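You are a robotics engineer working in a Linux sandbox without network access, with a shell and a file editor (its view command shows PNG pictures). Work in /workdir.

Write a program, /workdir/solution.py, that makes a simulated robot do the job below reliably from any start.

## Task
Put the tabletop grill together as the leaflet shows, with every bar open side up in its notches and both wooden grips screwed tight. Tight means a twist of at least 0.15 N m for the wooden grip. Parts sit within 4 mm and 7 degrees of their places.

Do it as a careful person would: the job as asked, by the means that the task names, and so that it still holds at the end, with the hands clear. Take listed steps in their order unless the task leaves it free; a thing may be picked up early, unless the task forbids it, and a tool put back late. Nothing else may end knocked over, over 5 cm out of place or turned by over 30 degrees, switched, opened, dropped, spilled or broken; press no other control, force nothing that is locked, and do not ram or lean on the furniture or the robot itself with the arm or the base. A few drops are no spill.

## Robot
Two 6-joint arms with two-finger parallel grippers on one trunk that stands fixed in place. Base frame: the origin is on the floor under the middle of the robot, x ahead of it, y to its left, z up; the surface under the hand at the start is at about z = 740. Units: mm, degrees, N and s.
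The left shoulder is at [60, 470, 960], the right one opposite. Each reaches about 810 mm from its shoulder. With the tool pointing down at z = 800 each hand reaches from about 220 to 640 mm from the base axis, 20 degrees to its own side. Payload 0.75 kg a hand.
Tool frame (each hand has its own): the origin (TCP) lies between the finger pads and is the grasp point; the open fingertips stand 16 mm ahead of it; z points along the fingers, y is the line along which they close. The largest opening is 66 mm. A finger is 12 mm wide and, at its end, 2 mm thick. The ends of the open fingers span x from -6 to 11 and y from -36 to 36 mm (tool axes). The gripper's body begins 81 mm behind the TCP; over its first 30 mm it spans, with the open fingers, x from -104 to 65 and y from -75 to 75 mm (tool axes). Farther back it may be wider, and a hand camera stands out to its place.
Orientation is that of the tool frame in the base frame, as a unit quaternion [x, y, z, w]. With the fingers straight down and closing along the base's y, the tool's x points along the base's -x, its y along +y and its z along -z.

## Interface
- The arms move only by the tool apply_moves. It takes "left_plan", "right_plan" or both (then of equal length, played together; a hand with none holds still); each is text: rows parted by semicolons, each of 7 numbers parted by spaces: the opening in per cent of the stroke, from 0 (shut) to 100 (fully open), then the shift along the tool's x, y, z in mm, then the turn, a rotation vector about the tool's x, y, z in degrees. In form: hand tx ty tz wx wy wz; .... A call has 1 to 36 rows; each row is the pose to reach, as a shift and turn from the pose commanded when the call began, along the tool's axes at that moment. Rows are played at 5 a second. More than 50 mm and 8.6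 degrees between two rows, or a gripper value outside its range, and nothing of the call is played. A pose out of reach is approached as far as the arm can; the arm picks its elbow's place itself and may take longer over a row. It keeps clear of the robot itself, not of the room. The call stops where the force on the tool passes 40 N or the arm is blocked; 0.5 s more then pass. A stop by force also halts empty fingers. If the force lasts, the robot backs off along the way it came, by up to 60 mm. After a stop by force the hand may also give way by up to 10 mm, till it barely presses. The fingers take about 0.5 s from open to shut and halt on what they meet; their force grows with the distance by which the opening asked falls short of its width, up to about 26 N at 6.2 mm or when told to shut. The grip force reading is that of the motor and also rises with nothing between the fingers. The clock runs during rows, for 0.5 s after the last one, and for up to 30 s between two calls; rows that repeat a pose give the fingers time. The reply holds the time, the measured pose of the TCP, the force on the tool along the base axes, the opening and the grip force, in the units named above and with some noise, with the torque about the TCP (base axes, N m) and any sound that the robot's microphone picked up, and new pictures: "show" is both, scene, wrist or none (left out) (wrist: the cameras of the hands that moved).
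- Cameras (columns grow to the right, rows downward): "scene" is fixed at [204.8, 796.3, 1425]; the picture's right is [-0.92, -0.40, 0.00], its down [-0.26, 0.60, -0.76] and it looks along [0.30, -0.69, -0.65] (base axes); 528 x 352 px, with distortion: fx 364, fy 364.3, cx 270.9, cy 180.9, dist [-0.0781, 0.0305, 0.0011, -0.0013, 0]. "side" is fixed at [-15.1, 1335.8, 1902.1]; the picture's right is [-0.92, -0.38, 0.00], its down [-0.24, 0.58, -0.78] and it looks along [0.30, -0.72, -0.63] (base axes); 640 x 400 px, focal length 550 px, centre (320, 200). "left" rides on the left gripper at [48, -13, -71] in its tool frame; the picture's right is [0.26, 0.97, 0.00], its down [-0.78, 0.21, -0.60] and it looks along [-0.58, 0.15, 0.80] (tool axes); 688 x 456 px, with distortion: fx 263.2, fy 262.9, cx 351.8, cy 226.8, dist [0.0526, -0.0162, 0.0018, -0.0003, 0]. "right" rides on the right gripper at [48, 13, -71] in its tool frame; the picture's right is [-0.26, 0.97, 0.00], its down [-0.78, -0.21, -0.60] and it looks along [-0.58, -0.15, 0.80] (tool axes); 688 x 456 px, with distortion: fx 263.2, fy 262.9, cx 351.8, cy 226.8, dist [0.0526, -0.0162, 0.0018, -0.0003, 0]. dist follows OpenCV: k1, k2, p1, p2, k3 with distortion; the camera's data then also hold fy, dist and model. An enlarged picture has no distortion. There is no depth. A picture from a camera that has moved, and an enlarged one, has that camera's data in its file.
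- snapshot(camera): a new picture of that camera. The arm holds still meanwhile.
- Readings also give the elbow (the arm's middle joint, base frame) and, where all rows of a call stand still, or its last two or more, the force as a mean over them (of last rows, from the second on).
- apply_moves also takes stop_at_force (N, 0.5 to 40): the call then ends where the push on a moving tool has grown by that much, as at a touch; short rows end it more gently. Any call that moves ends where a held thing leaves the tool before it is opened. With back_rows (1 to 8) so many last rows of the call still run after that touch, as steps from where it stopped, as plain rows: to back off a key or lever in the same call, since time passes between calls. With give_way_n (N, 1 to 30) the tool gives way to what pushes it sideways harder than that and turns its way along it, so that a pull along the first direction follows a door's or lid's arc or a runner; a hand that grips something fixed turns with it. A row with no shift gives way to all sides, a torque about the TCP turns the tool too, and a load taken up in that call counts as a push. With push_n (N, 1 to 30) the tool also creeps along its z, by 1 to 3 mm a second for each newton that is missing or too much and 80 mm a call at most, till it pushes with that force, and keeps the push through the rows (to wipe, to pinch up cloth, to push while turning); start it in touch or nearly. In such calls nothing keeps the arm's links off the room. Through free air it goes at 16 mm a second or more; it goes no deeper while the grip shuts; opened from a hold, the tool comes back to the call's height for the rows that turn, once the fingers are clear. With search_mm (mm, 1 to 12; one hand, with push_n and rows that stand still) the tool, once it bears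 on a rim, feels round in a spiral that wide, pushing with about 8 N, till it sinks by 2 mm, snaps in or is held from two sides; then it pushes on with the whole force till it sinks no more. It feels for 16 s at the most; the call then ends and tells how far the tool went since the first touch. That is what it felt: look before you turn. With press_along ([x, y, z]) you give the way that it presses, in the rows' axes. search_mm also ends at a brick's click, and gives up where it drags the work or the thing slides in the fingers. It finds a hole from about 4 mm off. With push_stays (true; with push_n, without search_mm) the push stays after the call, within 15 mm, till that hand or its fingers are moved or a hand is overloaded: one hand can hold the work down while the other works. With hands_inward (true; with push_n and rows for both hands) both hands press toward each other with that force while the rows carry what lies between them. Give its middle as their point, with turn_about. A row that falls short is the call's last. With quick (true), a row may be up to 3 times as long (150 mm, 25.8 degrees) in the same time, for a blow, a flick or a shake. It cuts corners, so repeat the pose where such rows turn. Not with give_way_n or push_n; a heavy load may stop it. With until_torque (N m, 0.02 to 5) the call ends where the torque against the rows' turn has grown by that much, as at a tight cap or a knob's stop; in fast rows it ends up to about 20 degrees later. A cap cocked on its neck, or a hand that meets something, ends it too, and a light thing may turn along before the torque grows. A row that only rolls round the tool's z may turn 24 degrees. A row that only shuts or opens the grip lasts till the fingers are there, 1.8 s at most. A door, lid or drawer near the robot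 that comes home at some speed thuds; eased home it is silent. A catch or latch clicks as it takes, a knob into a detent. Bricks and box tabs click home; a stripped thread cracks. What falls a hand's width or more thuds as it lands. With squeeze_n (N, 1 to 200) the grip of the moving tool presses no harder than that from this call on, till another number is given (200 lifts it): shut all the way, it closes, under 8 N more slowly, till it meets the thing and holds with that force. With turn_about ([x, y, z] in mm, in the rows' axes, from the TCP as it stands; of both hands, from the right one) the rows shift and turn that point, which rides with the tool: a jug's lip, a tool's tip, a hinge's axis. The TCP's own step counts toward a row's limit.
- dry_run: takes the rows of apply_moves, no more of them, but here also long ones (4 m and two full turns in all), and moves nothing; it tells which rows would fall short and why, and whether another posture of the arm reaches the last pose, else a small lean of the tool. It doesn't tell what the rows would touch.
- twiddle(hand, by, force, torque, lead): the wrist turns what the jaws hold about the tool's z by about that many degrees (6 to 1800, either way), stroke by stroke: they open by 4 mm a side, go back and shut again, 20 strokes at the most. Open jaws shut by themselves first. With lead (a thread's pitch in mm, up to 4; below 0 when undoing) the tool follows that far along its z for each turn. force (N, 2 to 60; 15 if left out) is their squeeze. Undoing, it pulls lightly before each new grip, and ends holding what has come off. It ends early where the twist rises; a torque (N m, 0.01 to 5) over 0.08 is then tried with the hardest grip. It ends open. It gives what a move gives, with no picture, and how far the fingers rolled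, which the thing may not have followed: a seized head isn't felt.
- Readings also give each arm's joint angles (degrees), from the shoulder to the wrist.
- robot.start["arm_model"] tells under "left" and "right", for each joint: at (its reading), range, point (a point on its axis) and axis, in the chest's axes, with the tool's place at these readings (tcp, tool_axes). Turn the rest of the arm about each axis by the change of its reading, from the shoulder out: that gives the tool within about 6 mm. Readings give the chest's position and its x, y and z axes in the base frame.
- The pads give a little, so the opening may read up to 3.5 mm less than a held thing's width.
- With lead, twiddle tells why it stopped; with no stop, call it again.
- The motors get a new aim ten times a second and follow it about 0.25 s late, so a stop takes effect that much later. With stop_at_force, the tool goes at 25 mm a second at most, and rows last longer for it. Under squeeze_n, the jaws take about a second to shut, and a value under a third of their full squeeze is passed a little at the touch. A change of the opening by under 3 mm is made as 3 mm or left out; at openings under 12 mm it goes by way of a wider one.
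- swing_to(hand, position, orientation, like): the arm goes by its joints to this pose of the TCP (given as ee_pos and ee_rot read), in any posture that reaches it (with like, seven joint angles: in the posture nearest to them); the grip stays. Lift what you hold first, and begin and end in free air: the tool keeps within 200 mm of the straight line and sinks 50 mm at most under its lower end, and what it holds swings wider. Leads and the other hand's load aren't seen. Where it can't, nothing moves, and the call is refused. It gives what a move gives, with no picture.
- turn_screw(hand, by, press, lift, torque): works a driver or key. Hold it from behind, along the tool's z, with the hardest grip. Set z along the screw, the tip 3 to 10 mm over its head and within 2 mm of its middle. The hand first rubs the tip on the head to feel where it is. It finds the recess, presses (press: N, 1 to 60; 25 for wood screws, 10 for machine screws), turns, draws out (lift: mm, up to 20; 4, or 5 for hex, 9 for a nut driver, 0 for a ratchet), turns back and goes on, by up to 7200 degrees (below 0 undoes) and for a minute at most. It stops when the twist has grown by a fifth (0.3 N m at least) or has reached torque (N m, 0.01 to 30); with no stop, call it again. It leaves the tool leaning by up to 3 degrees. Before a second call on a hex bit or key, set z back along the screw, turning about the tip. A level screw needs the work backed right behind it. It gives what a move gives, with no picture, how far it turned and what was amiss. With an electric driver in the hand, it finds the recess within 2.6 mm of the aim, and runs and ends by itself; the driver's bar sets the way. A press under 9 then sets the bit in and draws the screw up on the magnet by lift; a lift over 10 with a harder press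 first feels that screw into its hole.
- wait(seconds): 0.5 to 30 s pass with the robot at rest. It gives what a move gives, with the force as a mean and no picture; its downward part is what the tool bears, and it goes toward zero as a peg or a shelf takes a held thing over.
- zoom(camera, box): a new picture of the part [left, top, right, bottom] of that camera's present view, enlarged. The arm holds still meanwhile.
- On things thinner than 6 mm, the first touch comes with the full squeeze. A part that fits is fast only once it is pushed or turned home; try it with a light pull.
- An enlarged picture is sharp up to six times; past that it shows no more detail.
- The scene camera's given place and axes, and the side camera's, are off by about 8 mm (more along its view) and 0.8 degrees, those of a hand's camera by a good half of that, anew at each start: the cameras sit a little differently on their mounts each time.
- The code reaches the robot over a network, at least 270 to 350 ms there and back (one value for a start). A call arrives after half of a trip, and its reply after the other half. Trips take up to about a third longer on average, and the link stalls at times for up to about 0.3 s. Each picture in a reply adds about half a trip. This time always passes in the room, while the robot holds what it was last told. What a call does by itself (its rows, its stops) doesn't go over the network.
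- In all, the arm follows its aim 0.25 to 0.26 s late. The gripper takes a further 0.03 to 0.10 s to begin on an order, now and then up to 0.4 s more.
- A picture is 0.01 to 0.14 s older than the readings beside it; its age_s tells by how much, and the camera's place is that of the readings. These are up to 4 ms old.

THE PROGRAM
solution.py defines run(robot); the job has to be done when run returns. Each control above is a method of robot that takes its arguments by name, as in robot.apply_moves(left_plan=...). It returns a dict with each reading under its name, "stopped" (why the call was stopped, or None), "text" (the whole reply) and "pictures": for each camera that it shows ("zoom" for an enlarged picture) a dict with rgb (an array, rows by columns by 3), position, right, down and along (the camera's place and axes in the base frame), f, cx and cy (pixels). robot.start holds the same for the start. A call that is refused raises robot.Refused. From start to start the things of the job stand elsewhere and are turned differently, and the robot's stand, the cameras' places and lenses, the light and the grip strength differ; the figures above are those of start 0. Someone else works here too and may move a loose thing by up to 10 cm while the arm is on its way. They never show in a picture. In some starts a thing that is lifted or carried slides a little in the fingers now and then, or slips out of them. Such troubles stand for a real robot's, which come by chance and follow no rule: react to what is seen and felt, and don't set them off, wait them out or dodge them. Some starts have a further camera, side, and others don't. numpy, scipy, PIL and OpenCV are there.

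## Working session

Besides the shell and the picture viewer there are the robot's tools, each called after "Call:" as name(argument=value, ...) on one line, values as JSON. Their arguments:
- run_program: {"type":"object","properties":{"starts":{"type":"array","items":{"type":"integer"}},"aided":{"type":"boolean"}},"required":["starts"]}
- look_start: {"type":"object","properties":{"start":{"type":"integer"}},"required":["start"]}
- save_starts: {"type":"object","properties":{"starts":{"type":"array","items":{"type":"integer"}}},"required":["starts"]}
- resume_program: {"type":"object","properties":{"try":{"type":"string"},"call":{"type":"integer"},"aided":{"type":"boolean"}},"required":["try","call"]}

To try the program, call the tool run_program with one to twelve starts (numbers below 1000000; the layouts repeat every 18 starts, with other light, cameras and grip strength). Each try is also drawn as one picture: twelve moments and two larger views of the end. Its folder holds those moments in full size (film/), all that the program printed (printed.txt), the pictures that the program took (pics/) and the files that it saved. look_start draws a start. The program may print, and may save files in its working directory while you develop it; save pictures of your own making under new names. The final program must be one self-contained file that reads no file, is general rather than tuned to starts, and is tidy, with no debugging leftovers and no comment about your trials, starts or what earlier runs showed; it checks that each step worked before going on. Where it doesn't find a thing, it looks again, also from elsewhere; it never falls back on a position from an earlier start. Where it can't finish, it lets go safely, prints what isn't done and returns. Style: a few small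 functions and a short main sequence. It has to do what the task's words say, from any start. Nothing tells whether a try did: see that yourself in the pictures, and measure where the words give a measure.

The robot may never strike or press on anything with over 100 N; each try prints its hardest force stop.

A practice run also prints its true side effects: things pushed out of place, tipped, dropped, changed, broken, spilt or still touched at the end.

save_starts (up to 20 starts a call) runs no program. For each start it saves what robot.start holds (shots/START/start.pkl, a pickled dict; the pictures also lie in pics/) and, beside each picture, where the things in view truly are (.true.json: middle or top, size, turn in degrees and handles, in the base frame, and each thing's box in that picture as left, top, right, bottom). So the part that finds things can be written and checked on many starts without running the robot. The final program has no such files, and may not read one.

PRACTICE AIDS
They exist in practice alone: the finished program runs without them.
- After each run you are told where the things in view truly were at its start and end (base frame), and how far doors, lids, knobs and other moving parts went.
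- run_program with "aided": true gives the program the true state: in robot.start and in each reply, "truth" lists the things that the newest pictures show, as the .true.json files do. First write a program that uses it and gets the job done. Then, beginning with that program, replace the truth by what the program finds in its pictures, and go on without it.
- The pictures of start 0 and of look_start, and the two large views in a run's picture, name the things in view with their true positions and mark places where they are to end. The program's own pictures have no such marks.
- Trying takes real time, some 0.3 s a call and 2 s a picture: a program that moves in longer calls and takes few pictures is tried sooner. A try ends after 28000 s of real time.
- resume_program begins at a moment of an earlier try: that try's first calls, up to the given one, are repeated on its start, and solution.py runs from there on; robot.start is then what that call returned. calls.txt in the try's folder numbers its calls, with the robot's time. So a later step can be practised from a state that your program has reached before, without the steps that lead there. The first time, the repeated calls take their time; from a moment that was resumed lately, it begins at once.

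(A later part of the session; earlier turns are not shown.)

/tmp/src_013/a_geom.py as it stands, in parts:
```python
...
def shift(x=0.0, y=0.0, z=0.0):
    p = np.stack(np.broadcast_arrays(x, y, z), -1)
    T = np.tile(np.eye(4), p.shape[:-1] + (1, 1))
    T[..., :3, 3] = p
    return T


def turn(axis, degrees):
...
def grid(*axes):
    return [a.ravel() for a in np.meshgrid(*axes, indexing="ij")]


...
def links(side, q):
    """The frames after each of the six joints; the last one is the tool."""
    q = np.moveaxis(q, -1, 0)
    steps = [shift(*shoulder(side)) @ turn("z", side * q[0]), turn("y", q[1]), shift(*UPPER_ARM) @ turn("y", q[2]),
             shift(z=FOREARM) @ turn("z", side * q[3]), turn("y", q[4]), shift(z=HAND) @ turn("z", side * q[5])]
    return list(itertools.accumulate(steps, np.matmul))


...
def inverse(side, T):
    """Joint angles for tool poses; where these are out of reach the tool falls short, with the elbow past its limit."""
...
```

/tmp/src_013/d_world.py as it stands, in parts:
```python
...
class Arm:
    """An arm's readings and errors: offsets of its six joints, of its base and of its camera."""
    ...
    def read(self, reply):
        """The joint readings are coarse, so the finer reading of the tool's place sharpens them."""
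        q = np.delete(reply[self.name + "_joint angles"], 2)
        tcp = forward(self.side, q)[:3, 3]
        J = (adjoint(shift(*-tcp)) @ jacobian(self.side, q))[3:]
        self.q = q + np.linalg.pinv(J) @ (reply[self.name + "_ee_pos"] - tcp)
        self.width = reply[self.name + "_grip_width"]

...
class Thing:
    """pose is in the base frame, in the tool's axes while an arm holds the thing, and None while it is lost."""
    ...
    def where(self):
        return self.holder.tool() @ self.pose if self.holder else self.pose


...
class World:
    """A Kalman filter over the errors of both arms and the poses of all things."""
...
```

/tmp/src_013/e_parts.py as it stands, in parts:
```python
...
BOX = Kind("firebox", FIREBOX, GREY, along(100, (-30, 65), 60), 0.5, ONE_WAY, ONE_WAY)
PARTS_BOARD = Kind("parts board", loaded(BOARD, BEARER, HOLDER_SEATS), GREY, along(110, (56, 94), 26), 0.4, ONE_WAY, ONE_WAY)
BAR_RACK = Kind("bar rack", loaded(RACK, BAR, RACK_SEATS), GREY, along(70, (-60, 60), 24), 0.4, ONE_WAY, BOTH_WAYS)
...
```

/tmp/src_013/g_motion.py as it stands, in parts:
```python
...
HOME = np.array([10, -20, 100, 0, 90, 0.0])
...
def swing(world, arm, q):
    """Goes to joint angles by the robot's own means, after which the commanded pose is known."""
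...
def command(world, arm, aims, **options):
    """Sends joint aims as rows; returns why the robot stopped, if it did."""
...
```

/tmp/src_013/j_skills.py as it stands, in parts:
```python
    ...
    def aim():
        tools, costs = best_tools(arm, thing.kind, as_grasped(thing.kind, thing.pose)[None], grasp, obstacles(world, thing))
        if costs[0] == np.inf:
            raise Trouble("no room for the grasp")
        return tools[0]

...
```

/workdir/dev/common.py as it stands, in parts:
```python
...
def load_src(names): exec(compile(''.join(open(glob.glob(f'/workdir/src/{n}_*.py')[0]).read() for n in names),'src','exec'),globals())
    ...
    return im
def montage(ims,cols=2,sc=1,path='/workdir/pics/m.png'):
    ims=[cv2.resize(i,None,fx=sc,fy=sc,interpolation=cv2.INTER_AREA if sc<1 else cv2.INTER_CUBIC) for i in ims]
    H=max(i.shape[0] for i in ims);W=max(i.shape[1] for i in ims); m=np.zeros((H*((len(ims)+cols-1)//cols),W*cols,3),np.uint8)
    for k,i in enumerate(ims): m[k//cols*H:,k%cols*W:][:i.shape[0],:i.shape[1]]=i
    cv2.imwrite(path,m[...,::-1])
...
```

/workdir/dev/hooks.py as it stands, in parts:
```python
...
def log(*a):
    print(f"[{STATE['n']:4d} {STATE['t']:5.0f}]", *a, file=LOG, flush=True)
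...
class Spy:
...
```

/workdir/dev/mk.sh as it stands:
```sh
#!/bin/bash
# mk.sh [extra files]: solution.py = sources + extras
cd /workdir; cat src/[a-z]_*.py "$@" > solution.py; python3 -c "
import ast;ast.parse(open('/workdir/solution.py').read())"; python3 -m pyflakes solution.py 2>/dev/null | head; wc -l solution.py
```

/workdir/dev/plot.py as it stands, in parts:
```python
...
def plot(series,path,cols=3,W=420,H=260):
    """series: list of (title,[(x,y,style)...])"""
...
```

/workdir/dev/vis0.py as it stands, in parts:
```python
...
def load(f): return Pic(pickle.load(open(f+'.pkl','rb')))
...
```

```bash
cd /workdir; tail -1 runs/013_start11/log.txt; ls -la --time-style=full-iso runs/013_start11/{solution.py,v0027.jpg,log.txt,film.png}; sed -n 110,841p runs/013_start11/log.txt | grep -v " move \| see " | cut -c1-170 | sed 's/  */ /g' | head -150
```

```text
[ 745  1567] cpu 91.864938857
-rw-r--r-- 1 agent agent 1714988 1970-01-01 00:00:00.000000000 +0000 runs/013_start11/film.png
-rw-r--r-- 1 agent agent  100166 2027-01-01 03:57:12.126360606 +0000 runs/013_start11/log.txt
-rw-r--r-- 1 agent agent   70882 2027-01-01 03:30:05.374904207 +0000 runs/013_start11/solution.py
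-rw-r--r-- 1 agent agent   52715 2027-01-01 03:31:25.687589630 +0000 runs/013_start11/v0027.jpg
[ 89 231] picked w 32.5 [ 0. 0.04 0. -0.06 0. 0.68]
[ 89 231] route cup4 0.9 right [ 0. 12. 0. 2. 0. -21.] goal
[ 89 231] put_down cup4
[ 94 245] held cup4 [-0.07 3.26 -0.04 -1.71 0.06 0.54] c=[318.7 29. 786.6] yaw=179.7 tilt=3.3 seat0 [ 0.26 3.29 -0.04 0.08 -0.27 12.63] sd [0.64 0.95 0.76 0
[ 97 251] held cup4 [ 0. 3.09 -0.02 -1.9 0.07 0.8 ] c=[318.4 29. 786.6] yaw=179.7 tilt=3.1 seat0 [ 0.18 3.11 -0.05 0.36 -0.27 12.61] sd [0.61 0.74 0.76 0
[ 102 261] let_go c=[320.3 28.8 776. ] yaw=-179.9 tilt=0.4 seat0 [-0.31 0.3 0.34 -0.71 -0.23 1.99]
[ 107 269] put cup4 c=[320.3 28.4 776.8] yaw=180.0 tilt=0.4 seat0 [ 0.33 -0.13 0.23 -0.62 0.43 2.77]
[ 107 269] route cup4 2.1 left [ 0. 24. 0. 3. 0. -21.] goal
[ 107 269] pick cup4 c=[320.3 28.4 776.8] yaw=180.0 tilt=0.4 seat0 [ 0.33 -0.13 0.23 -0.62 0.43 2.77]
[ 118 299] picked w 30.8 [ 0. 0.02 0. 0.52 0. -0.13]
[ 118 299] route cup4 1.1 left [ 0. 24. 0. 3. 0. -21.] goal
[ 118 299] put_down cup4
[ 121 305] held cup4 [-0.04 0.88 -0.02 0.64 -0.1 -0.53] c=[319.4 29.1 788. ] yaw=-165.0 tilt=0.9 seat0 [ 0.08 0.92 0.29 -0.06 -0.44 14. ] sd [0.7 1.89 0.76 
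[ 124 312] held cup4 [ 0.12 -0.03 0.04 0.67 -0.06 -0.52] c=[319.3 29.4 787.9] yaw=-165.0 tilt=0.1 seat0 [-0.12 -0. 0.32 0.3 -0.73 13.93] sd [0.66 0.98 0.76 
[ 127 319] let_go c=[319.6 29.1 776.8] yaw=-165.1 tilt=0.2 seat0 [-0.15 0.17 0.22 0.02 -0.33 2.84]
[ 132 327] put cup4 c=[319.3 29.1 777.1] yaw=-165.1 tilt=0.5 seat0 [ 0.4 -0.34 0.23 0.54 -0.28 3.11]
[ 132 327] route cup4 1.5 left [ 0. 12. 0. 2. 0. -20.] goal
[ 132 327] pick cup4 c=[319.3 29.1 777.1] yaw=-165.1 tilt=0.5 seat0 [ 0.4 -0.34 0.23 0.54 -0.28 3.11]
[ 139 342] picked w 33.0 [ 0. -0.02 0. -0.69 0. -0.79]
[ 139 342] route cup4 1.7 left [ 0. 12. 0. 3. 0. -20.] goal
[ 139 342] put_down cup4
[ 142 348] held cup4 [-0.03 1.41 -0.01 -0.84 -0.07 -0.15] c=[320.5 28.1 786. ] yaw=179.9 tilt=1.4 seat0 [ 0.07 1.37 0.21 -1.15 0.69 11.96] sd [0.66 1.03 0.76 0
[ 145 352] held cup4 [-0.05 1.54 -0.01 -0.95 -0.08 -0.18] c=[320.8 27.4 786.2] yaw=179.9 tilt=1.6 seat0 [ 0.16 1.54 0.2 -1.5 1.42 12.23] sd [0.64 0.83 0.76 0
[ 150 363] let_go c=[320.9 28.2 776.8] yaw=179.5 tilt=0.4 seat0 [ 0.32 0.25 -0.22 -1.2 0.71 2.82]
[ 155 371] put cup4 c=[320.9 28.5 777.3] yaw=179.5 tilt=0.2 seat0 [ 0.18 0.13 -0.23 -1.14 0.32 3.31]
[ 155 371] route cup4 2.1 left [ 0. 24. 0. 3. 0. -21.] goal
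[ 155 371] pick cup4 c=[320.9 28.5 777.3] yaw=179.5 tilt=0.2 seat0 [ 0.18 0.13 -0.23 -1.14 0.32 3.31]
[ 165 390] picked w 32.8 [0. 0.1 0. 0.9 0. 0.25]
[ 165 390] route cup4 1.1 left [ 0. 24. 0. 2. 0. -21.] goal
[ 165 390] put_down cup4
[ 168 397] held cup4 [-0. 1.12 0.03 0.76 -0.05 0.24] c=[319. 27.3 787.6] yaw=-165.5 tilt=1.0 seat0 [-0.21 0.99 -0.22 0.91 1.21 13.57] sd [0.7 1.73 0.76 
[ 171 402] held cup4 [0.07 0.52 0.12 0.65 0.01 0.46] c=[318.9 27.3 787.2] yaw=-165.5 tilt=0.4 seat0 [-0.3 0.32 -0.19 1.21 1.12 13.17] sd [0.66 0.97 0.75 0.55 0
[ 176 412] let_go c=[320.9 28.4 776.6] yaw=-165.3 tilt=0.5 seat0 [ 0.19 0.41 -0.05 -1.09 0.77 2.6 ]
[ 181 420] put cup4 c=[320.7 28.5 777.1] yaw=-165.4 tilt=0.2 seat0 [ 0.11 0.21 -0.07 -0.82 0.51 3.05]
[ 181 420] route cup4 2.1 left [ 0. 24. 0. 3. 0. -21.] goal
[ 181 420] pick cup4 c=[320.7 28.5 777.1] yaw=-165.4 tilt=0.2 seat0 [ 0.11 0.21 -0.07 -0.82 0.51 3.05]
[ 188 435] picked w 33.0 [0. 0.1 0. 0.36 0. 0.13]
[ 188 435] route cup4 1.1 left [ 0. 24. 0. 3. 0. -21.] goal
[ 188 435] put_down cup4
[ 191 441] held cup4 [-0. 0.94 -0.01 0.13 -0.04 0.31] c=[320.6 28.3 786.7] yaw=179.8 tilt=0.9 seat0 [ 0.05 0.88 0.13 -1.02 0.54 12.68] sd [0.7 1.88 0.76 1
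[ 194 446] held cup4 [ 0.07 0.38 0.02 -0.02 0.03 0.54] c=[320.4 27.6 786.7] yaw=179.8 tilt=0.4 seat0 [ 0.03 0.36 0.11 -0.72 1.17 12.66] sd [0.66 0.9 0.76 0
[ 199 457] let_go c=[320.3 28.2 776.6] yaw=179.4 tilt=0.4 seat0 [ 0.23 0.28 -0.27 -0.5 0.69 2.58]
[ 204 465] put cup4 c=[320.2 28.3 776.9] yaw=179.4 tilt=0.6 seat0 [ 0.51 -0.33 -0.31 -0.25 0.67 2.87]
[ 204 465] route cup4 1.5 left [ 0. 12. 0. 2. 0. -20.] goal
[ 204 465] pick cup4 c=[320.2 28.3 776.9] yaw=179.4 tilt=0.6 seat0 [ 0.51 -0.33 -0.31 -0.25 0.67 2.87]
[ 211 479] picked w 33.0 [ 0. -0.15 0. -0.96 0. 0.56]
[ 211 479] route cup4 1.7 left [ 0. 12. 0. 3. 0. -21.] goal
[ 211 479] put_down cup4
[ 214 485] held cup4 [ 0.13 -0.11 0.03 -1.11 0.05 1.13] c=[320.4 28.2 787.6] yaw=179.5 tilt=0.0 seat0 [-0.01 -0. -0.22 -0.57 0.56 13.59] sd [0.68 0.99 0.76 0
[ 217 490] held cup4 [ 0.21 0. 0.07 -1.18 0.04 1.04] c=[320.6 28.6 787.8] yaw=179.5 tilt=0.2 seat0 [-0.12 0.11 -0.19 -0.81 0.13 13.83] sd [0.66 0.82 0.76 0
[ 222 500] let_go c=[321. 27.7 776.7] yaw=179.7 tilt=0.5 seat0 [ 0.39 0.27 -0.04 -1.28 1.19 2.67]
[ 227 508] put cup4 c=[321. 28.1 777.1] yaw=179.7 tilt=0.7 seat0 [ 0.11 0.65 -0.04 -1.34 0.68 3.11]
[ 227 508] route cup4 1.5 left [ 0. 12. 0. 2. 0. -20.] goal
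[ 227 508] pick cup4 c=[321. 28.1 777.1] yaw=179.7 tilt=0.7 seat0 [ 0.11 0.65 -0.04 -1.34 0.68 3.11]
[ 233 520] picked w 31.2 [ 0. -0.1 0. -1.29 0. 0.04]
[ 233 520] route cup4 1.7 left [ 0. 12. 0. 4. 0. -21.] goal
[ 233 520] put_down cup4
[ 236 526] held cup4 [ 0.04 1.55 0.01 -3.63 0.01 -0.27] c=[318.2 27. 787.2] yaw=179.6 tilt=1.7 seat0 [ 0.02 1.65 -0.09 1.19 1.74 13.18] sd [0.66 0.98 0.76 0
[ 239 532] held cup4 [-0. 1.53 -0.01 -3.82 0.06 0.01] c=[318.2 27.3 786.9] yaw=179.7 tilt=1.6 seat0 [ 0.05 1.6 -0.01 1.2 1.52 12.87] sd [0.62 0.68 0.75 0
[ 241 537] let_go c=[319.3 27.2 776.5] yaw=179.8 tilt=0.2 seat0 [0.11 0.2 0.14 0.5 1.6 2.51]
[ 246 545] put cup4 c=[320.7 28. 776.9] yaw=179.9 tilt=0.4 seat0 [ 0.15 0.38 0.17 -1.01 0.78 2.84]
[ 246 545] route cup4 1.5 left [ 0. 12. 0. 2. 0. -20.] goal
[ 246 545] pick cup4 c=[320.7 28. 776.9] yaw=179.9 tilt=0.4 seat0 [ 0.15 0.38 0.17 -1.01 0.78 2.84]
[ 255 562] picked w 30.8 [ 0. 0.16 0. -0.12 0. -1.74]
[ 255 562] route cup4 1.7 left [ 0. 12. 0. 3. 0. -19.] goal
[ 255 562] put_down cup4
[ 258 568] held cup4 [ 0.04 -0.5 0.01 -0.71 -0.06 -1.6 ] c=[319. 28.2 786.3] yaw=179.6 tilt=0.7 seat0 [-0.12 -0.74 -0.07 1. 0.51 12.3 ] sd [0.66 0.87 0.76 0
[ 261 573] held cup4 [ 0.11 -0.59 0.01 -0.79 -0.07 -1.58] c=[319. 28.6 785.9] yaw=179.6 tilt=0.9 seat0 [-0.24 -0.86 -0.15 1.08 0.03 11.93] sd [0.65 0.78 0.76 0
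[ 266 583] let_go c=[320.7 27.8 776.9] yaw=179.8 tilt=0.5 seat0 [ 0.39 0.32 0.11 -1.05 1.06 2.88]
[ 271 591] put cup4 c=[320.5 28. 777.3] yaw=179.8 tilt=0.4 seat0 [ 0.3 0.27 0.1 -0.82 0.8 3.33]
[ 271 591] route gutter5 1.1 right [ 0. -0. 0. 0. 10. -6.] goal
[ 271 591] pick gutter5 c=[ 406.5 -285.5 757.2] yaw=177.8 tilt=9.2
[ 281 612] picked w 1.5 [ 0. -0. 0. 0.85 0. 0.69]
[ 281 612] route gutter5 0.5 right [ 0. 0. 0. -1. 10. -7.] goal
[ 281 612] put_down gutter5
[ 287 629] held gutter5 [ 0. -0.51 0.03 0.97 0.15 2.8 ] c=[328.4 26.9 846.1] yaw=90.1 tilt=0.3 seat0 [ 0.02 -0.33 0.43 -1.7 -0.11 19.55] sd [0.68 2.25 0.57
[ 291 638] held gutter5 [ 0.06 -0.2 0.14 0.5 0.25 2.13] c=[328.5 28.3 847.8] yaw=90.1 tilt=0.1 seat0 [-0.08 -0.14 0.36 -0.42 -0.22 21.2 ] sd [0.49 0.28 0.33
[ 296 649] let_go c=[328.8 29.9 830.1] yaw=89.9 tilt=0.5 seat0 [-0.26 -0.46 0.22 1.27 -0.55 3.49]
[ 301 657] put gutter5 c=[325.1 30.5 830. ] yaw=90.1 tilt=2.8 seat0 [-2.36 -1.44 0.35 1.96 3.14 3.41]
[ 301 657] route gutter5 0.7 left [ 0. -0. 0. 0. -10. -6.] goal
[ 301 657] pick gutter5 c=[325.1 30.5 830. ] yaw=90.1 tilt=2.8 seat0 [-2.36 -1.44 0.35 1.96 3.14 3.41]
[ 309 678] picked w 1.0 [ 0. 0.31 0. -0.1 0. 1.03]
[ 309 678] route gutter5 0.3 left [ 0. -0. 0. 0. -10. -7.] goal
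[ 309 678] put_down gutter5
[ 312 683] held gutter5 [-0.02 -1.35 -0.2 0.28 -0.19 3.76] c=[327.5 28.1 846.2] yaw=-90.4 tilt=1.8 seat0 [-0.1 -1.79 -0.07 0.87 -1.06 19.65] sd [0.68 2.34 0.6
[ 316 692] held gutter5 [ 0.01 -1.82 -0.14 -0.85 -0.06 4.12] c=[328.4 26.5 846.6] yaw=-90.5 tilt=2.3 seat0 [-0. -2.27 -0.17 2.61 -0.17 20.03] sd [0.56 0.3 0.3
[ 321 703] let_go c=[328.5 27.5 827.5] yaw=-90.4 tilt=0.2 seat0 [ 0.1 -0.2 -0.09 1.23 -0.03 0.97]
[ 326 711] put gutter5 c=[328.5 27.6 828. ] yaw=-90.2 tilt=0.7 seat0 [0.6 0.28 0.14 1.07 0. 1.46]
[ 326 711] route bearer6 6.0 right [ 0. 16. 0. -15. 0. -14.] goal
[ 326 711] pick bearer6 c=[ 410. -206.7 766.7] yaw=-2.3 tilt=0.2
[ 334 729] picked w 3.5 [ 0. -0.05 0. -0.75 0. -0.48]
[ 334 729] route bearer6 4.6 right [ 0. 16. 0. -14. 0. -14.] goal
[ 334 729] put_down bearer6
[ 339 743] held bearer6 [-0.11 -0.45 0.07 -0.39 -0.01 -0.42] c=[463.1 26.1 849.3] yaw=-90.4 tilt=1.1 seat0 [-0.65 -0.92 -0.09 2.22 -3.11 18.76] sd [0.56 3.08 0.6
[ 342 750] held bearer6 [-0.03 -0.54 0.07 -0.16 0.13 -1.09] c=[463.8 26.6 850.4] yaw=-90.4 tilt=1.1 seat0 [-0.55 -0.94 -0.06 1.76 -2.38 19.9 ] sd [0.46 0.35 0.3
[ 347 762] let_go c=[466.3 31. 839.3] yaw=-90.2 tilt=0.8 seat0 [ 0.29 0.74 0.15 -3.23 0.37 8.78]
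[ 352 770] put bearer6 c=[467.3 29.8 839.2] yaw=-90.4 tilt=1.1 seat0 [ 0.22 1.14 -0.07 -2.11 1.39 8.69]
[ 352 770] route bearer6 3.8 left [ 0. -8. 0. 15. 0. -14.] goal
[ 352 770] pick bearer6 c=[467.3 29.8 839.2] yaw=-90.4 tilt=1.1 seat0 [ 0.22 1.14 -0.07 -2.11 1.39 8.69]
[ 364 798] picked w 3.8 [0. 0.13 0. 0.77 0. 2.79]
[ 364 798] route bearer6 1.7 left [ 0. -8. 0. 15. 0. -17.] goal
[ 364 798] put_down bearer6
[ 367 803] held bearer6 [ 0.1 -1.6 -0.37 1.23 -0.22 4.9 ] c=[466.8 28. 855.9] yaw=-89.9 tilt=1.4 seat0 [-0.29 -1.39 0.45 0.47 0.65 25.39] sd [0.69 3.04 0.6
[ 370 810] held bearer6 [-0.01 -2.11 0.08 -1.75 0.05 9.5 ] c=[466.9 23.6 852.5] yaw=-90.4 tilt=2.0 seat0 [-0.07 -1.97 -0.05 5.06 0.9 22. ] sd [0.51 0.35 0.3
[ 375 821] let_go c=[466.5 27.2 832.5] yaw=-90.4 tilt=0.4 seat0 [ 0.08 -0.33 -0.12 0.96 0.5 1.96]
[ 380 829] put bearer6 c=[466.3 27.6 831.4] yaw=-90.4 tilt=0.7 seat0 [-0.66 0.25 -0.1 0.38 0.09 0.88]
[ 380 829] route bearer7 2.2 right [ 0. -8. 0. 0. 0. -14.] goal
[ 380 829] pick bearer7 c=[ 408.5 -244.6 766.5] yaw=-2.2 tilt=0.2
[ 390 853] picked w 3.5 [ 0. -0.05 0. 1.12 0. 1.31]
[ 390 853] route bearer7 1.6 right [ 0. -8. 0. -1. 0. -15.] goal
[ 390 853] put_down bearer7
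[ 394 862] held bearer7 [-0.15 -0.29 0.01 1.65 -0.03 1.14] c=[365.6 27. 854. ] yaw=90.0 tilt=0.6 seat1 [ 0.5 0.23 0.33 -1.72 0.59 23.48] sd [0.58 2.75 0.61
[ 397 868] held bearer7 [-0.08 -0.33 0. 1.61 0.01 0.69] c=[365.2 26.5 854.1] yaw=90.0 tilt=0.6 seat1 [ 0.55 0.2 0.29 -2.15 1.01 23.53] sd [0.46 0.32 0.34
[ 402 879] let_go c=[366.5 28.3 831.1] yaw=89.9 tilt=0.0 seat1 [-0.02 -0.01 0.19 -0.29 -0.46 0.56]
[ 407 887] put bearer7 c=[366.6 28.2 831.3] yaw=89.8 tilt=0.7 seat1 [ 0.7 -0.11 0.09 -0.4 -0.31 0.76]
[ 407 887] route bar8 3.8 left [ 0. -0. 0. 0. 0. -8.] goal
[ 407 887] pick bar8 c=[342.5 375.6 760.8] yaw=11.1 tilt=1.2
[ 413 900] picked w 15.5 [ 0. -0.1 0. 0.47 0. -0.4 ]
[ 413 900] route bar8 0.4 left [ 0. 0. 0. -0. 0. -8.] goal
[ 413 900] put_down bar8
[ 417 910] held bar8 [ 0.01 -0.22 0.04 0.51 -0.02 0.55] c=[415. 120.1 861.1] yaw=-0.2 tilt=0.5 seat0 [ 0.5 0.22 0.16 -1.54 1.79 14.52] sd [0.72 2.81 0.6 3.
[ 420 917] held bar8 [ 0.16 0.16 0.1 1.16 -0.07 0.2 ] c=[414.8 119.4 862.1] yaw=-0.1 tilt=0.5 seat0 [ 0.26 0.49 0.17 -1.79 1.11 15.45] sd [0.53 0.37 0.38 0.
[ 425 928] let_go c=[416.8 118.2 847.8] yaw=-0.3 tilt=0.1 seat0 [ 0.08 -0.08 0.02 0.27 -0.1 1.2 ]
[ 430 936] put bar8 c=[417. 117.8 848. ] yaw=-0.6 tilt=0.5 seat0 [ 0.37 -0.28 -0.33 0.53 -0.5 1.35]
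[ 430 936] route bar9 4.9 left [ 0. -0. 0. 0. 0. -8.] goal
[ 430 936] pick bar9 c=[330.4 435.2 761.5] yaw=11.4 tilt=0.4
[ 440 956] picked w 15.5 [ 0. 0.02 0. -0.41 0. -0.16]
[ 440 956] route bar9 3.4 left [ 0. -0. 0. 0. 0. -8.] goal
[ 440 956] put_down bar9
[ 444 967] held bar9 [ 0.01 0.47 0.12 -0.56 0.08 -0.46] c=[416.5 89. 862.8] yaw=-0.4 tilt=0.7 seat1 [ 0.16 0.71 -0.12 0.02 0.65 16.18] sd [0.72 2.79 0.6 3.
[ 447 974] held bar9 [ 0.12 0.51 -0.03 -1.2 0.09 -1.2 ] c=[417.4 88.6 864.3] yaw=-0.3 tilt=0.6 seat1 [ 0.06 0.65 -0.03 1.01 0.3 17.62] sd [0.53 0.44 0.52 0.
[ 451 984] let_go c=[415.4 88.3 849.7] yaw=-0.1 tilt=0.2 seat1 [-0.18 -0.13 0.19 -0.88 -0.1 3.09]
[ 456 991] put bar9 c=[415.3 87.7 849.2] yaw=-0.6 tilt=0.2 seat1 [ 0.22 0.03 -0.24 -1.02 -0.64 2.61]
[ 456 991] route bar9 3.9 left [ 0. -0. 0. 0. -7. -10.] goal
[ 456 991] pick bar9 c=[415.3 87.7 849.2] yaw=-0.6 tilt=0.2 seat1 [ 0.22 0.03 -0.24 -1.02 -0.64 2.61]
[ 469 1017] TROUBLE the fingers shut to 0.0 mm
[ 469 1017] route bar9 1.9 left [ 0. -0. 0. 0. 0. -8.] goal
[ 469 1017] pick bar9 c=[415.4 87.8 848.5] yaw=-0.5 tilt=0.4 seat1 [ 0.4 -0.1 -0.23 -0.9 -0.51 1.82]
[ 477 1031] picked w 15.2 [0. 0.21 0. 0.24 0. 0.79]
[ 477 1031] route bar9 0.5 left [ 0. -0. 0. -0. 0. -9.] goal
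[ 477 1031] put_down bar9
[ 482 1042] held bar9 [ 0.04 -0.98 -0.12 0.62 -0.08 2.91] c=[414.9 57.9 863.3] yaw=-0.3 tilt=1.1 seat2 [ 0.06 -1.09 0.01 -1.14 -0.51 16.67] sd [0.73 2.93 0.61 3.
[ 485 1049] held bar9 [ 0.61 0.23 -0.24 -1.31 0.06 3.11] c=[416.5 57.5 863.7] yaw=-0.3 tilt=0.5 seat2 [-0.52 0.09 0.02 0.38 -0.99 17.04] sd [0.57 0.36 0.48 0.
[ 490 1060] let_go c=[416.6 57.6 847.1] yaw=-0.3 tilt=0.2 seat2 [-0.16 0.01 0.05 0.49 -0.81 0.5 ]
[ 495 1067] put bar9 c=[416.9 57.4 846.9] yaw=-0.4 tilt=0.4 seat2 [ 0.05 -0.4 -0.07 0.85 -1.02 0.29]
[ 495 1067] route bar10 4.2 left [ 0. -0. 0. 0. 0. -8.] goal
[ 495 1067] pick bar10 c=[324.8 465.4 761.3] yaw=11.4 tilt=0.9
[ 505 1088] picked w 15.5 [ 0. -0.05 0. -0.88 0. -0.28]
[ 505 1088] route bar10 3.7 left [ 0. 0. 0. 1. 0. -8.] goal
[ 505 1088] put_down bar10
```

```bash
cd /workdir; cat > dev/t25.py <<'E'
# joint friction model from moves.pkl
exec(open("/workdir/dev/common.py").read()); load_src('a')
import matplotlib; matplotlib.use('Agg'); import matplotlib.pyplot as plt
np.set_printoptions(precision=2,suppress=True,linewidth=200)
PLAY = np.array([0.12, 1.0, 0.3, 0.2, 0.2, 0.15])
M=pickle.load(open(sys.argv[1]+'/moves.pkl','rb'))
fig,ax=plt.subplots(2,6,figsize=(20,8))
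for r,name in enumerate(('left','right')):
    side=1 if name=='right' else -1; D=[]
    for n,q0,path,sag,aim0,q1,held,F in M:
        if n!=name: continue
        at,lead,d,run=q0,aim0+sag-q0,np.zeros(6),np.zeros(6)
        for q in path:
            mv=abs(q-at)>.03; nd=np.where(mv,np.sign(q-at),d); run=np.where(nd==d,run,0)+abs(q-at)*mv; d=nd
            lead,at=np.where(mv,PLAY*np.sign(q-at),lead),np.where(mv,q,at)
        L=links(side,q1); 
        com=[(L[1]@shift(25,0,180))[:3,3],(L[2]@shift(0,0,150))[:3,3],(L[5]@shift(0,0,-120))[:3,3]]; m=[.8,.8,1.]
        g=np.zeros(6)
        for j,k in enumerate((2,1,1,2,1,2)):
            for i,(c,mm) in enumerate(zip(com,m)):
                if j<=(1,2,5)[i]: g[j]+=np.cross(c-L[j][:3,3],[0,0,-mm*.00981])@L[j][:3,k]*(side if k==2 else 1)
        D.append([at-sag+lead-q1,d,run,g,q1-q0,np.full(6,len(path))])
    D=np.array(D)
    for j in range(6):
        u,d,run,g,moved,n=D[:,:,j].T
        x=g if j in(1,2,4) else np.arange(len(g))
        for s,c in((1,'r'),(-1,'b')):
            k=(d==s)&(run>1); ax[r,j].plot(x[k],u[k],c+'o',ms=4); k=(d==s)&(run<=1)&(abs(moved)>.05); ax[r,j].plot(x[k],u[k],c+'x',ms=4)
        ax[r,j].grid(); ax[r,j].set_title(f'{name} {j}')
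plt.tight_layout(); plt.savefig('/workdir/pics/m.png',dpi=75)
E
python3 dev/t25.py runs/013_start11 2>&1 | tail -3; ls pics/m.png; cat dev/plot.py | head -20
```

```text
    import matplotlib; matplotlib.use('Agg'); import matplotlib.pyplot as plt
    ^^^^^^^^^^^^^^^^^
ModuleNotFoundError: No module named 'matplotlib'
import numpy as np, cv2
def plot(series,path,cols=3,W=420,H=260):
    """series: list of (title,[(x,y,style)...])"""
    rows=(len(series)+cols-1)//cols; im=np.full((rows*H,cols*W,3),255,np.uint8)
    C=[(200,0,0),(0,0,220),(0,150,0),(0,140,200),(150,0,150),(80,80,80)]
    for k,(t,ls) in enumerate(series):
        ox,oy=(k%cols)*W,(k//cols)*H
        X=np.concatenate([np.asarray(l[0],float) for l in ls]);Y=np.concatenate([np.asarray(l[1],float) for l in ls])
        x0,x1,y0,y1=X.min(),X.max()+1e-9,Y.min(),Y.max()+1e-9
        f=lambda x,y:(int(ox+45+(x-x0)/(x1-x0)*(W-60)),int(oy+H-25-(y-y0)/(y1-y0)*(H-50)))
        cv2.rectangle(im,f(x0,y0),f(x1,y1),(180,180,180))
        if y0<0<y1: cv2.line(im,f(x0,0),f(x1,0),(200,200,200))
        for j,l in enumerate(ls):
            P=[f(a,b) for a,b in zip(l[0],l[1])]
            for p in P: cv2.circle(im,p,2,C[j%6],-1)
            if len(l)<3: 
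                for a,b in zip(P,P[1:]): cv2.line(im,a,b,C[j%6],1,cv2.LINE_AA)
        for s,p in((t,(ox+50,oy+15)),('%.3g'%y1,(ox,oy+30)),('%.3g'%y0,(ox,oy+H-25)),('%.3g'%x0,(ox+40,oy+H-10)),('%.3g'%x1,(ox+W-50,oy+H-10))): cv2.putText(im,s,p,0,0.4,(0,0,0),1,cv2.LINE_AA)
    cv2.imwrite(path,im)ls: cannot access 'pics/m.png': No such file or directory
```

```bash
cd /workdir; awk -F'[][ ]+' '$2>=505' runs/013_start11/log.txt | grep -v " move \| see \| held \|put_down\|route" | cut -c1-130 | sed 's/  */ /g' | head -70
```

```text
[ 505 1088] picked w 15.5 [ 0. -0.05 0. -0.88 0. -0.28]
[ 517 1118] let_go c=[415.1 27.9 847.5] yaw=-0.8 tilt=0.3 seat3 [-0.33 0.02 -0.44 -0.88 -0.57 0.8 ]
[ 522 1125] put bar10 c=[415.1 27.3 847.3] yaw=-0.5 tilt=0.2 seat3 [ 0.04 -0.15 -0.13 -0.89 -1.11 0.64]
[ 522 1125] pick bar11 c=[336.3 405.7 762.1] yaw=11.2 tilt=1.3
[ 532 1146] picked w 15.5 [ 0. -0.5 0. -1. 0. -1.79]
[ 545 1182] let_go c=[416.7 -1.8 848.1] yaw=179.8 tilt=0.2 seat4 [ 0.02 0.18 0.11 -0.85 0.19 1.4 ]
[ 550 1189] put bar11 c=[416.9 -2.3 847.8] yaw=179.6 tilt=0.1 seat4 [ 0.03 0.13 -0.07 -1.05 0.7 1.17]
[ 550 1189] pick bar12 c=[360.1 288.2 763.1] yaw=11.1 tilt=0.4
[ 560 1210] picked w 0.8 [ 0. -0.06 0. -0.63 0. -0.18]
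[ 573 1240] let_go c=[416.2 -31.7 848.4] yaw=179.8 tilt=0.4 seat5 [ 0.36 0.23 0.11 -0.55 0.1 1.74]
[ 578 1248] put bar12 c=[416.5 -32.2 849.3] yaw=179.7 tilt=0.2 seat5 [ 0.19 0.11 0.02 -0.86 0.63 2.64]
[ 578 1248] pick bar12 c=[416.5 -32.2 849.3] yaw=179.7 tilt=0.2 seat5 [ 0.19 0.11 0.02 -0.86 0.63 2.64]
[ 593 1285] TROUBLE the fingers shut to 0.0 mm
[ 593 1285] pick bar12 c=[416. -32.3 849.7] yaw=179.8 tilt=1.3 seat5 [ 1.33 -0.1 0.18 -0.37 0.86 3.04]
[ 599 1296] picked w 0.8 [ 0. -0.38 0. -0.79 0. -2.37]
[ 610 1318] let_go c=[417. -30.5 853.2] yaw=-0.1 tilt=0.5 seat5 [ 0.3 -0.36 0.21 1.33 1.1 6.49]
[ 615 1325] put bar12 c=[416.8 -32.2 855.2] yaw=-0.2 tilt=0.5 seat5 [-0.14 -0.46 0.11 1.13 -0.66 8.5 ]
[ 615 1325] pick bar12 c=[416.8 -32.2 855.2] yaw=-0.2 tilt=0.5 seat5 [-0.14 -0.46 0.11 1.13 -0.66 8.5 ]
[ 626 1347] TROUBLE the fingers shut to 0.0 mm
[ 626 1347] pick bar12 c=[416.3 -32. 855.7] yaw=-0.2 tilt=0.6 seat5 [ 0.1 -0.54 0.09 0.71 -0.44 8.99]
[ 636 1365] picked w 0.8 [ 0. -0.35 0. -0.03 0. -4.85]
[ 647 1384] let_go c=[417. -31.5 857. ] yaw=-0.3 tilt=1.0 seat5 [ 0.72 -0.65 0.01 1.37 0.13 10.28]
[ 652 1392] hunt bar12 4 c=[423.8 -31.8 838. ] yaw=-0.2 tilt=5.9 seat5 [-5.88 0.46 0.17 8.08 -0.83 -8.62]
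[ 652 1392] put bar12 c=[423.8 -31.8 838. ] yaw=-0.2 tilt=5.9 seat5 [-5.88 0.46 0.17 8.08 -0.83 -8.62]
[ 652 1392] pick bar12 c=[423.8 -31.8 838. ] yaw=-0.2 tilt=5.9 seat5 [-5.88 0.46 0.17 8.08 -0.83 -8.62]
[ 658 1406] picked w 3.5 [ 0. 0.38 0. -0.64 0. 6.35]
[ 669 1426] let_go c=[416.7 -30.5 851.2] yaw=-0.6 tilt=0.5 seat5 [ 0.45 -0.28 -0.25 1.01 1.14 4.56]
[ 674 1434] put bar12 c=[416.7 -31.8 852.7] yaw=0.2 tilt=1.3 seat5 [ 1.14 -0.53 0.53 1.04 -0.15 6.06]
[ 674 1434] pick bar12 c=[416.7 -31.8 852.7] yaw=0.2 tilt=1.3 seat5 [ 1.14 -0.53 0.53 1.04 -0.15 6.06]
[ 687 1460] TROUBLE the fingers shut to 0.0 mm
[ 687 1460] pick bar12 c=[416.3 -31.9 853.4] yaw=0.2 tilt=1.8 seat5 [ 1.69 -0.56 0.49 0.67 -0.18 6.76]
[ 698 1480] TROUBLE the fingers shut to 0.0 mm
[ 698 1480] pick bar12 c=[411. -32.1 856.1] yaw=0.1 tilt=0.5 seat5 [-0.04 0.55 0.44 -4.77 -0.66 9.38]
[ 708 1499] TROUBLE the fingers shut to 0.0 mm
[ 708 1499] pick bar12 c=[411.1 -31.6 853.7] yaw=0.2 tilt=1.7 seat5 [ 1.64 -0.47 0.5 -4.51 0.07 6.98]
[ 719 1520] TROUBLE the fingers shut to 0.0 mm
[ 719 1520] pick bar12 c=[410.6 -31.7 852.7] yaw=0.1 tilt=4.0 seat5 [ 3.84 -1.25 0.51 -4.92 0.25 6. ]
[ 729 1539] picked w 15.2 [0. 0.28 0. 0.77 0. 0.37]
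[ 740 1559] let_go c=[416.7 -61.1 847.9] yaw=-0.4 tilt=0.4 seat6 [ 0.33 -0.25 -0.06 1.17 0.45 1.24]
[ 745 1567] put bar12 c=[416.6 -61.7 847.1] yaw=0.1 tilt=0.7 seat6 [-0.66 -0.2 0.41 1.05 -0.2 0.46]
[ 745 1567] END firebox0 c=[398.6 28.6 787.6] yaw=-90.3 tilt=0.0
[ 745 1567] END board1 c=[ 405.9 -300.4 749.7] yaw=-2.2 tilt=0.0
[ 745 1567] END rack2 c=[342. 376.5 751. ] yaw=11.3 tilt=0.0
[ 745 1567] END pan3 c=[416.5 28.1 808.4] yaw=-90.1 tilt=0.2 seat0 [ 0.19 -0.02 0.24 0.39 0.46 -0.43]
[ 745 1567] END cup4 c=[320.6 28.2 776.2] yaw=179.9 tilt=0.1 seat0 [-0.03 -0.09 0.2 -0.52 0.84 2.19]
[ 745 1567] END gutter5 c=[328.5 28.1 826.7] yaw=-90.2 tilt=0.6 seat0 [ 0.57 -0.16 0.11 0.87 0. 0.14]
[ 745 1567] END bearer6 c=[466.6 27.5 830.9] yaw=-90.4 tilt=0.3 seat0 [-0.26 -0.06 -0.03 0.67 0.51 0.33]
[ 745 1567] END bearer7 c=[366.6 27.9 831.2] yaw=89.7 tilt=0.1 seat1 [ 0.04 -0.13 0.05 -0.78 -0.5 0.61]
[ 745 1567] END bar8 c=[417.8 118.3 845.7] yaw=-0.5 tilt=1.1 seat0 [ 1.14 -0.02 -0.13 1.28 0. -0.95]
[ 745 1567] END bar9 c=[416.5 57.9 846. ] yaw=-0.4 tilt=0.6 seat2 [ 0.44 -0.48 -0.04 0.33 -0.51 -0.69]
[ 745 1567] END bar10 c=[415.2 27.7 846.4] yaw=-0.3 tilt=0.5 seat3 [ 0.49 0.05 0.07 -0.89 -0.75 -0.3 ]
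[ 745 1567] END bar11 c=[417.1 -2.4 846.3] yaw=179.6 tilt=0.7 seat4 [-0.58 -0.35 -0.06 -1.17 0.85 -0.32]
[ 745 1567] END bar12 c=[416.6 -61.7 847.1] yaw=0.1 tilt=0.7 seat6 [-0.66 -0.2 0.41 1.05 -0.2 0.46]
[ 745 1567] END bar13 c=[348.2 346.9 760.3] yaw=11.4 tilt=0.3
[ 745 1567] END bar14 c=[354.1 317.2 760.5] yaw=11.2 tilt=0.2
[ 745 1567] END grip15 c=[ 529.7 -340.5 774.3] yaw=24.6 tilt=0.3
[ 745 1567] END grip16 c=[ 528.2 -390.7 774.2] yaw=-9.0 tilt=1.1
[ 745 1567] cpu 91.864938857
```

```bash
cd /workdir; python3 - <<'E'
p='dev/t25.py'; s=open(p).read()
s=s.replace("import matplotlib; matplotlib.use('Agg'); import matplotlib.pyplot as plt","exec(open('/workdir/dev/plot.py').read()); S=[]").replace("fig,ax=plt.subplots(2,6,figsize=(20,8))\n","")
s=s[:s.index("        for s,c in")]+"""        ks=[(d==1)&(run>1),(d==-1)&(run>1),(d==1)&(run<=1)&(abs(moved)>.05),(d==-1)&(run<=1)&(abs(moved)>.05)]
        S.append((f'{name} {j}',[(x[k],u[k],1) for k in ks]))
plot(S,'/workdir/pics/m.png',cols=3,W=480,H=290)
"""
open(p,'w').write(s)
E
python3 dev/t25.py runs/013_start11 2>&1 | tail -3; ls pics/m.png
```

```text
pics/m.png
```

View /workdir/pics/m.png

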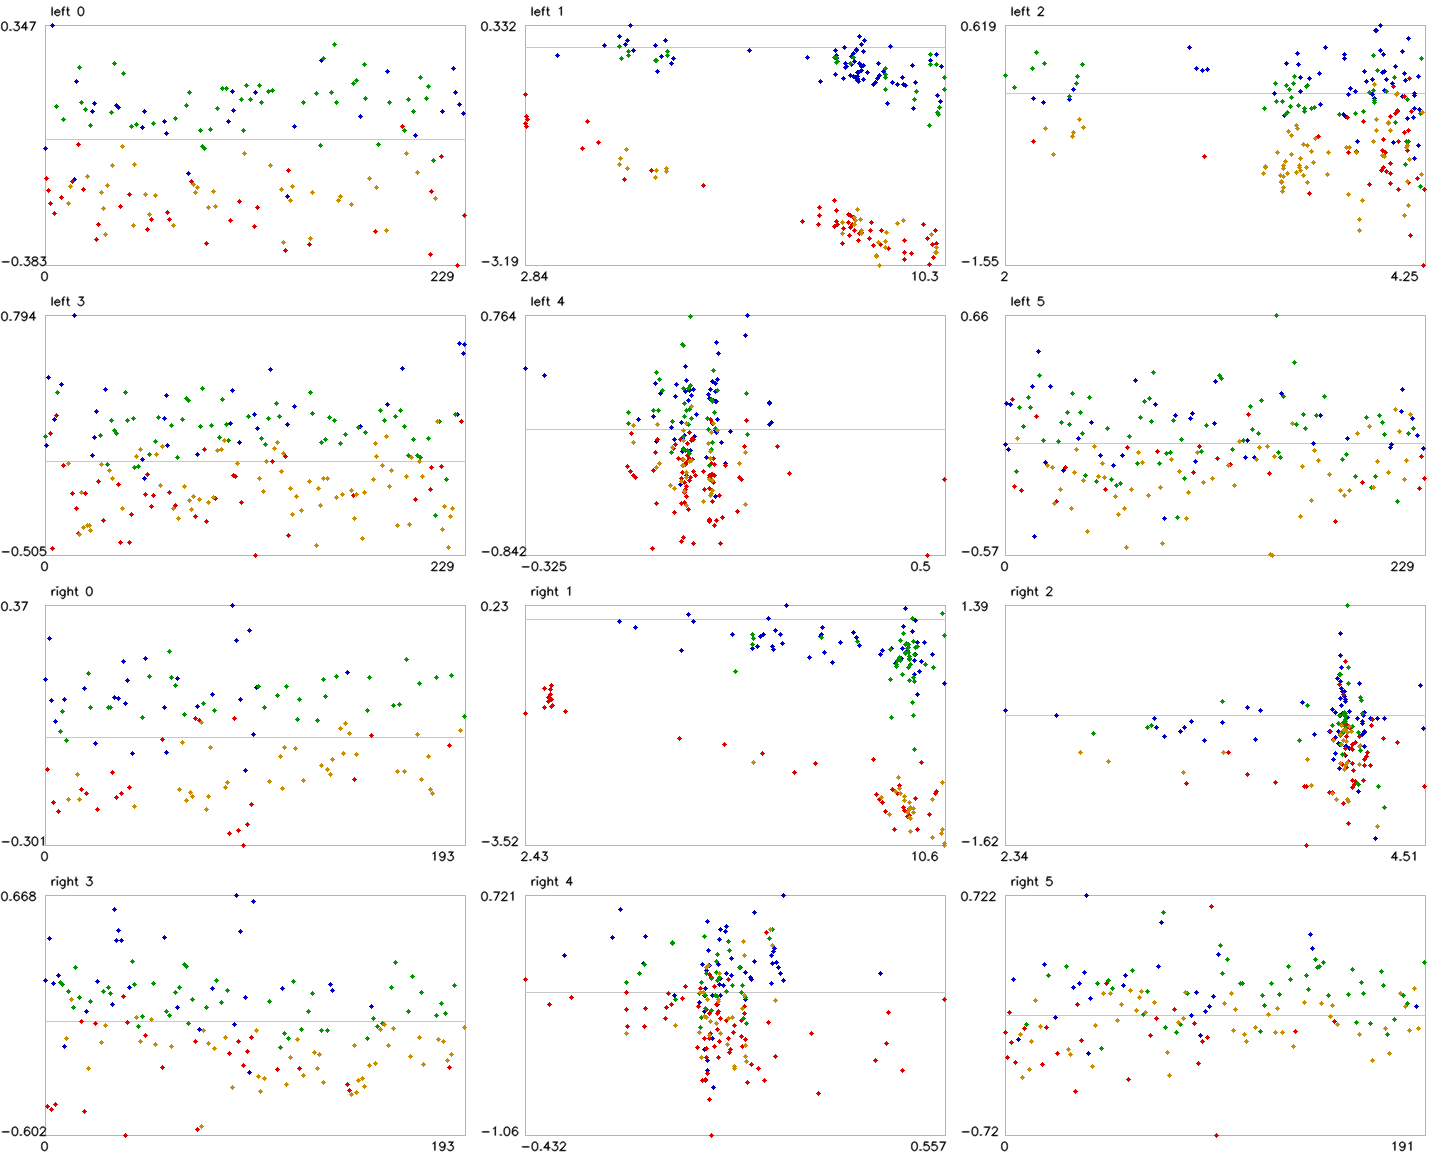

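```bash
cd /workdir; sed -n 48,54p runs/013_start11/calls.txt | cut -c1-420; cat > dev/x1.py <<'E'

def run(robot):
    robot = Spy(robot); arms = [Arm(name, robot.start) for name in ("left", "right")]
    world = World(robot, arms, [Thing(k) for k in (BOX, PARTS_BOARD, BAR_RACK)]); STATE["world"] = world
    a = arms[1]; out = []
    swing(world, arms[0], HOME)
    for T in (shift(410, -5, 900) @ turn("z", 50) @ turn("y", 180), shift(410, -250, 900) @ turn("z", 30) @ turn("y", 180)):
        q0 = inverse(1, T); swing(world, a, q0); base = a.aim.copy(); log("base", base, a.q)
        def go(d, rep=1):
            command(world, a, [base + d] * rep); r = STATE["last"]
            out.append((base, np.array(d, float), a.q.copy(), np.delete(r["right_joint angles"], 2), r["right_ee_pos"], r["right_ee_rot"], r["right_ft_force"]))
            log(np.array(d, float), "q-base", a.q - base, "raw", np.delete(r["right_joint angles"], 2) - base, "F", r["right_ft_force"])
        E = np.eye(6)
        for v in (0, 0, 0, -1, -2, -3, -2, -1, 0, 1, 0, -2, 0, -2, 0): go(E[1] * v)
        for v in (.3, .6, .9, 1.2, .9, .6, .3, 0, -.3, -.6, -.9, 0): go(E[2] * v)
        for v in (.2, .4, .6, .4, .2, 0, -.2, -.4, 0): go((E[4] + E[0] + E[3] + E[5]) * v)
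    pickle.dump(out, open("steps.pkl", "wb"))
E
dev/mk.sh dev/hooks.py dev/x1.py
```

```text
48 143.1 s zoom
49 145.2 s apply_moves
50 147.0 s apply_moves
51 148.7 s apply_moves
52 150.4 s apply_moves
53 152.9 s apply_moves
54 154.4 s apply_moves
1441 solution.py
```

Call:
run_program(starts=[11])

```text
start 11: the program ran to its end; ended at 87 s after 75 calls; force stops 0; side effects: none; picture: runs/014_start11/film.png
truly, at the start (base frame, mm): grill firebox middle [397.0, 30.0, 787.0], turned -90.0 degrees; grill bar middle [323.0, 467.0, 761.0], turned -79.0 degrees; grill bar middle [329.0, 437.0, 761.0], turned -79.0 degrees; grill bar middle [335.0, 408.0, 761.0], turned -79.0 degrees; grill bar middle [340.0, 378.0, 761.0], turned -79.0 degrees; grill bar middle [346.0, 349.0, 761.0], turned -79.0 degrees; grill bar middle [352.0, 320.0, 761.0], turned -79.0 degrees; grill bar middle [358.0, 290.0, 761.0], turned -79.0 degrees; notched bearer middle [408.0, -204.0, 766.0], turned -2.0 degrees; notched bearer middle [407.0, -242.0, 766.0], turned -2.0 degrees; grease gutter middle [405.0, -284.0, 756.0], turned -2.0 degrees; coal pan middle [342.0, -360.0, 767.0], turned -2.0 degrees; grease cup middle [470.0, -361.0, 765.0], turned -92.0 degrees; wooden grip middle [528.0, -338.0, 773.0], turned -92.0 degrees; wooden grip middle [526.0, -388.0, 773.0], turned -92.0 degrees; grill bar board middle [340.0, 378.0, 751.0], turned -79.0 degrees
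truly, at the end (base frame, mm): grill firebox middle [397.0, 30.0, 787.0], turned -90.0 degrees; grill bar middle [323.0, 467.0, 761.0], turned -79.0 degrees; grill bar middle [329.0, 437.0, 761.0], turned -79.0 degrees; grill bar middle [335.0, 408.0, 761.0], turned -79.0 degrees; grill bar middle [340.0, 378.0, 761.0], turned -79.0 degrees; grill bar middle [346.0, 349.0, 761.0], turned -79.0 degrees; grill bar middle [352.0, 320.0, 761.0], turned -79.0 degrees; grill bar middle [358.0, 290.0, 761.0], turned -79.0 degrees; notched bearer middle [408.0, -204.0, 766.0], turned -2.0 degrees; notched bearer middle [407.0, -242.0, 766.0], turned -2.0 degrees; grease gutter middle [405.0, -284.0, 756.0], turned -2.0 degrees; coal pan middle [342.0, -360.0, 767.0], turned -2.0 degrees; grease cup middle [470.0, -361.0, 765.0], turned -92.0 degrees; wooden grip middle [528.0, -338.0, 773.0], turned -92.0 degrees; wooden grip middle [526.0, -388.0, 773.0], turned -92.0 degrees; grill parts board middle [405.0, -298.0, 750.0], turned -92.0 degrees
```

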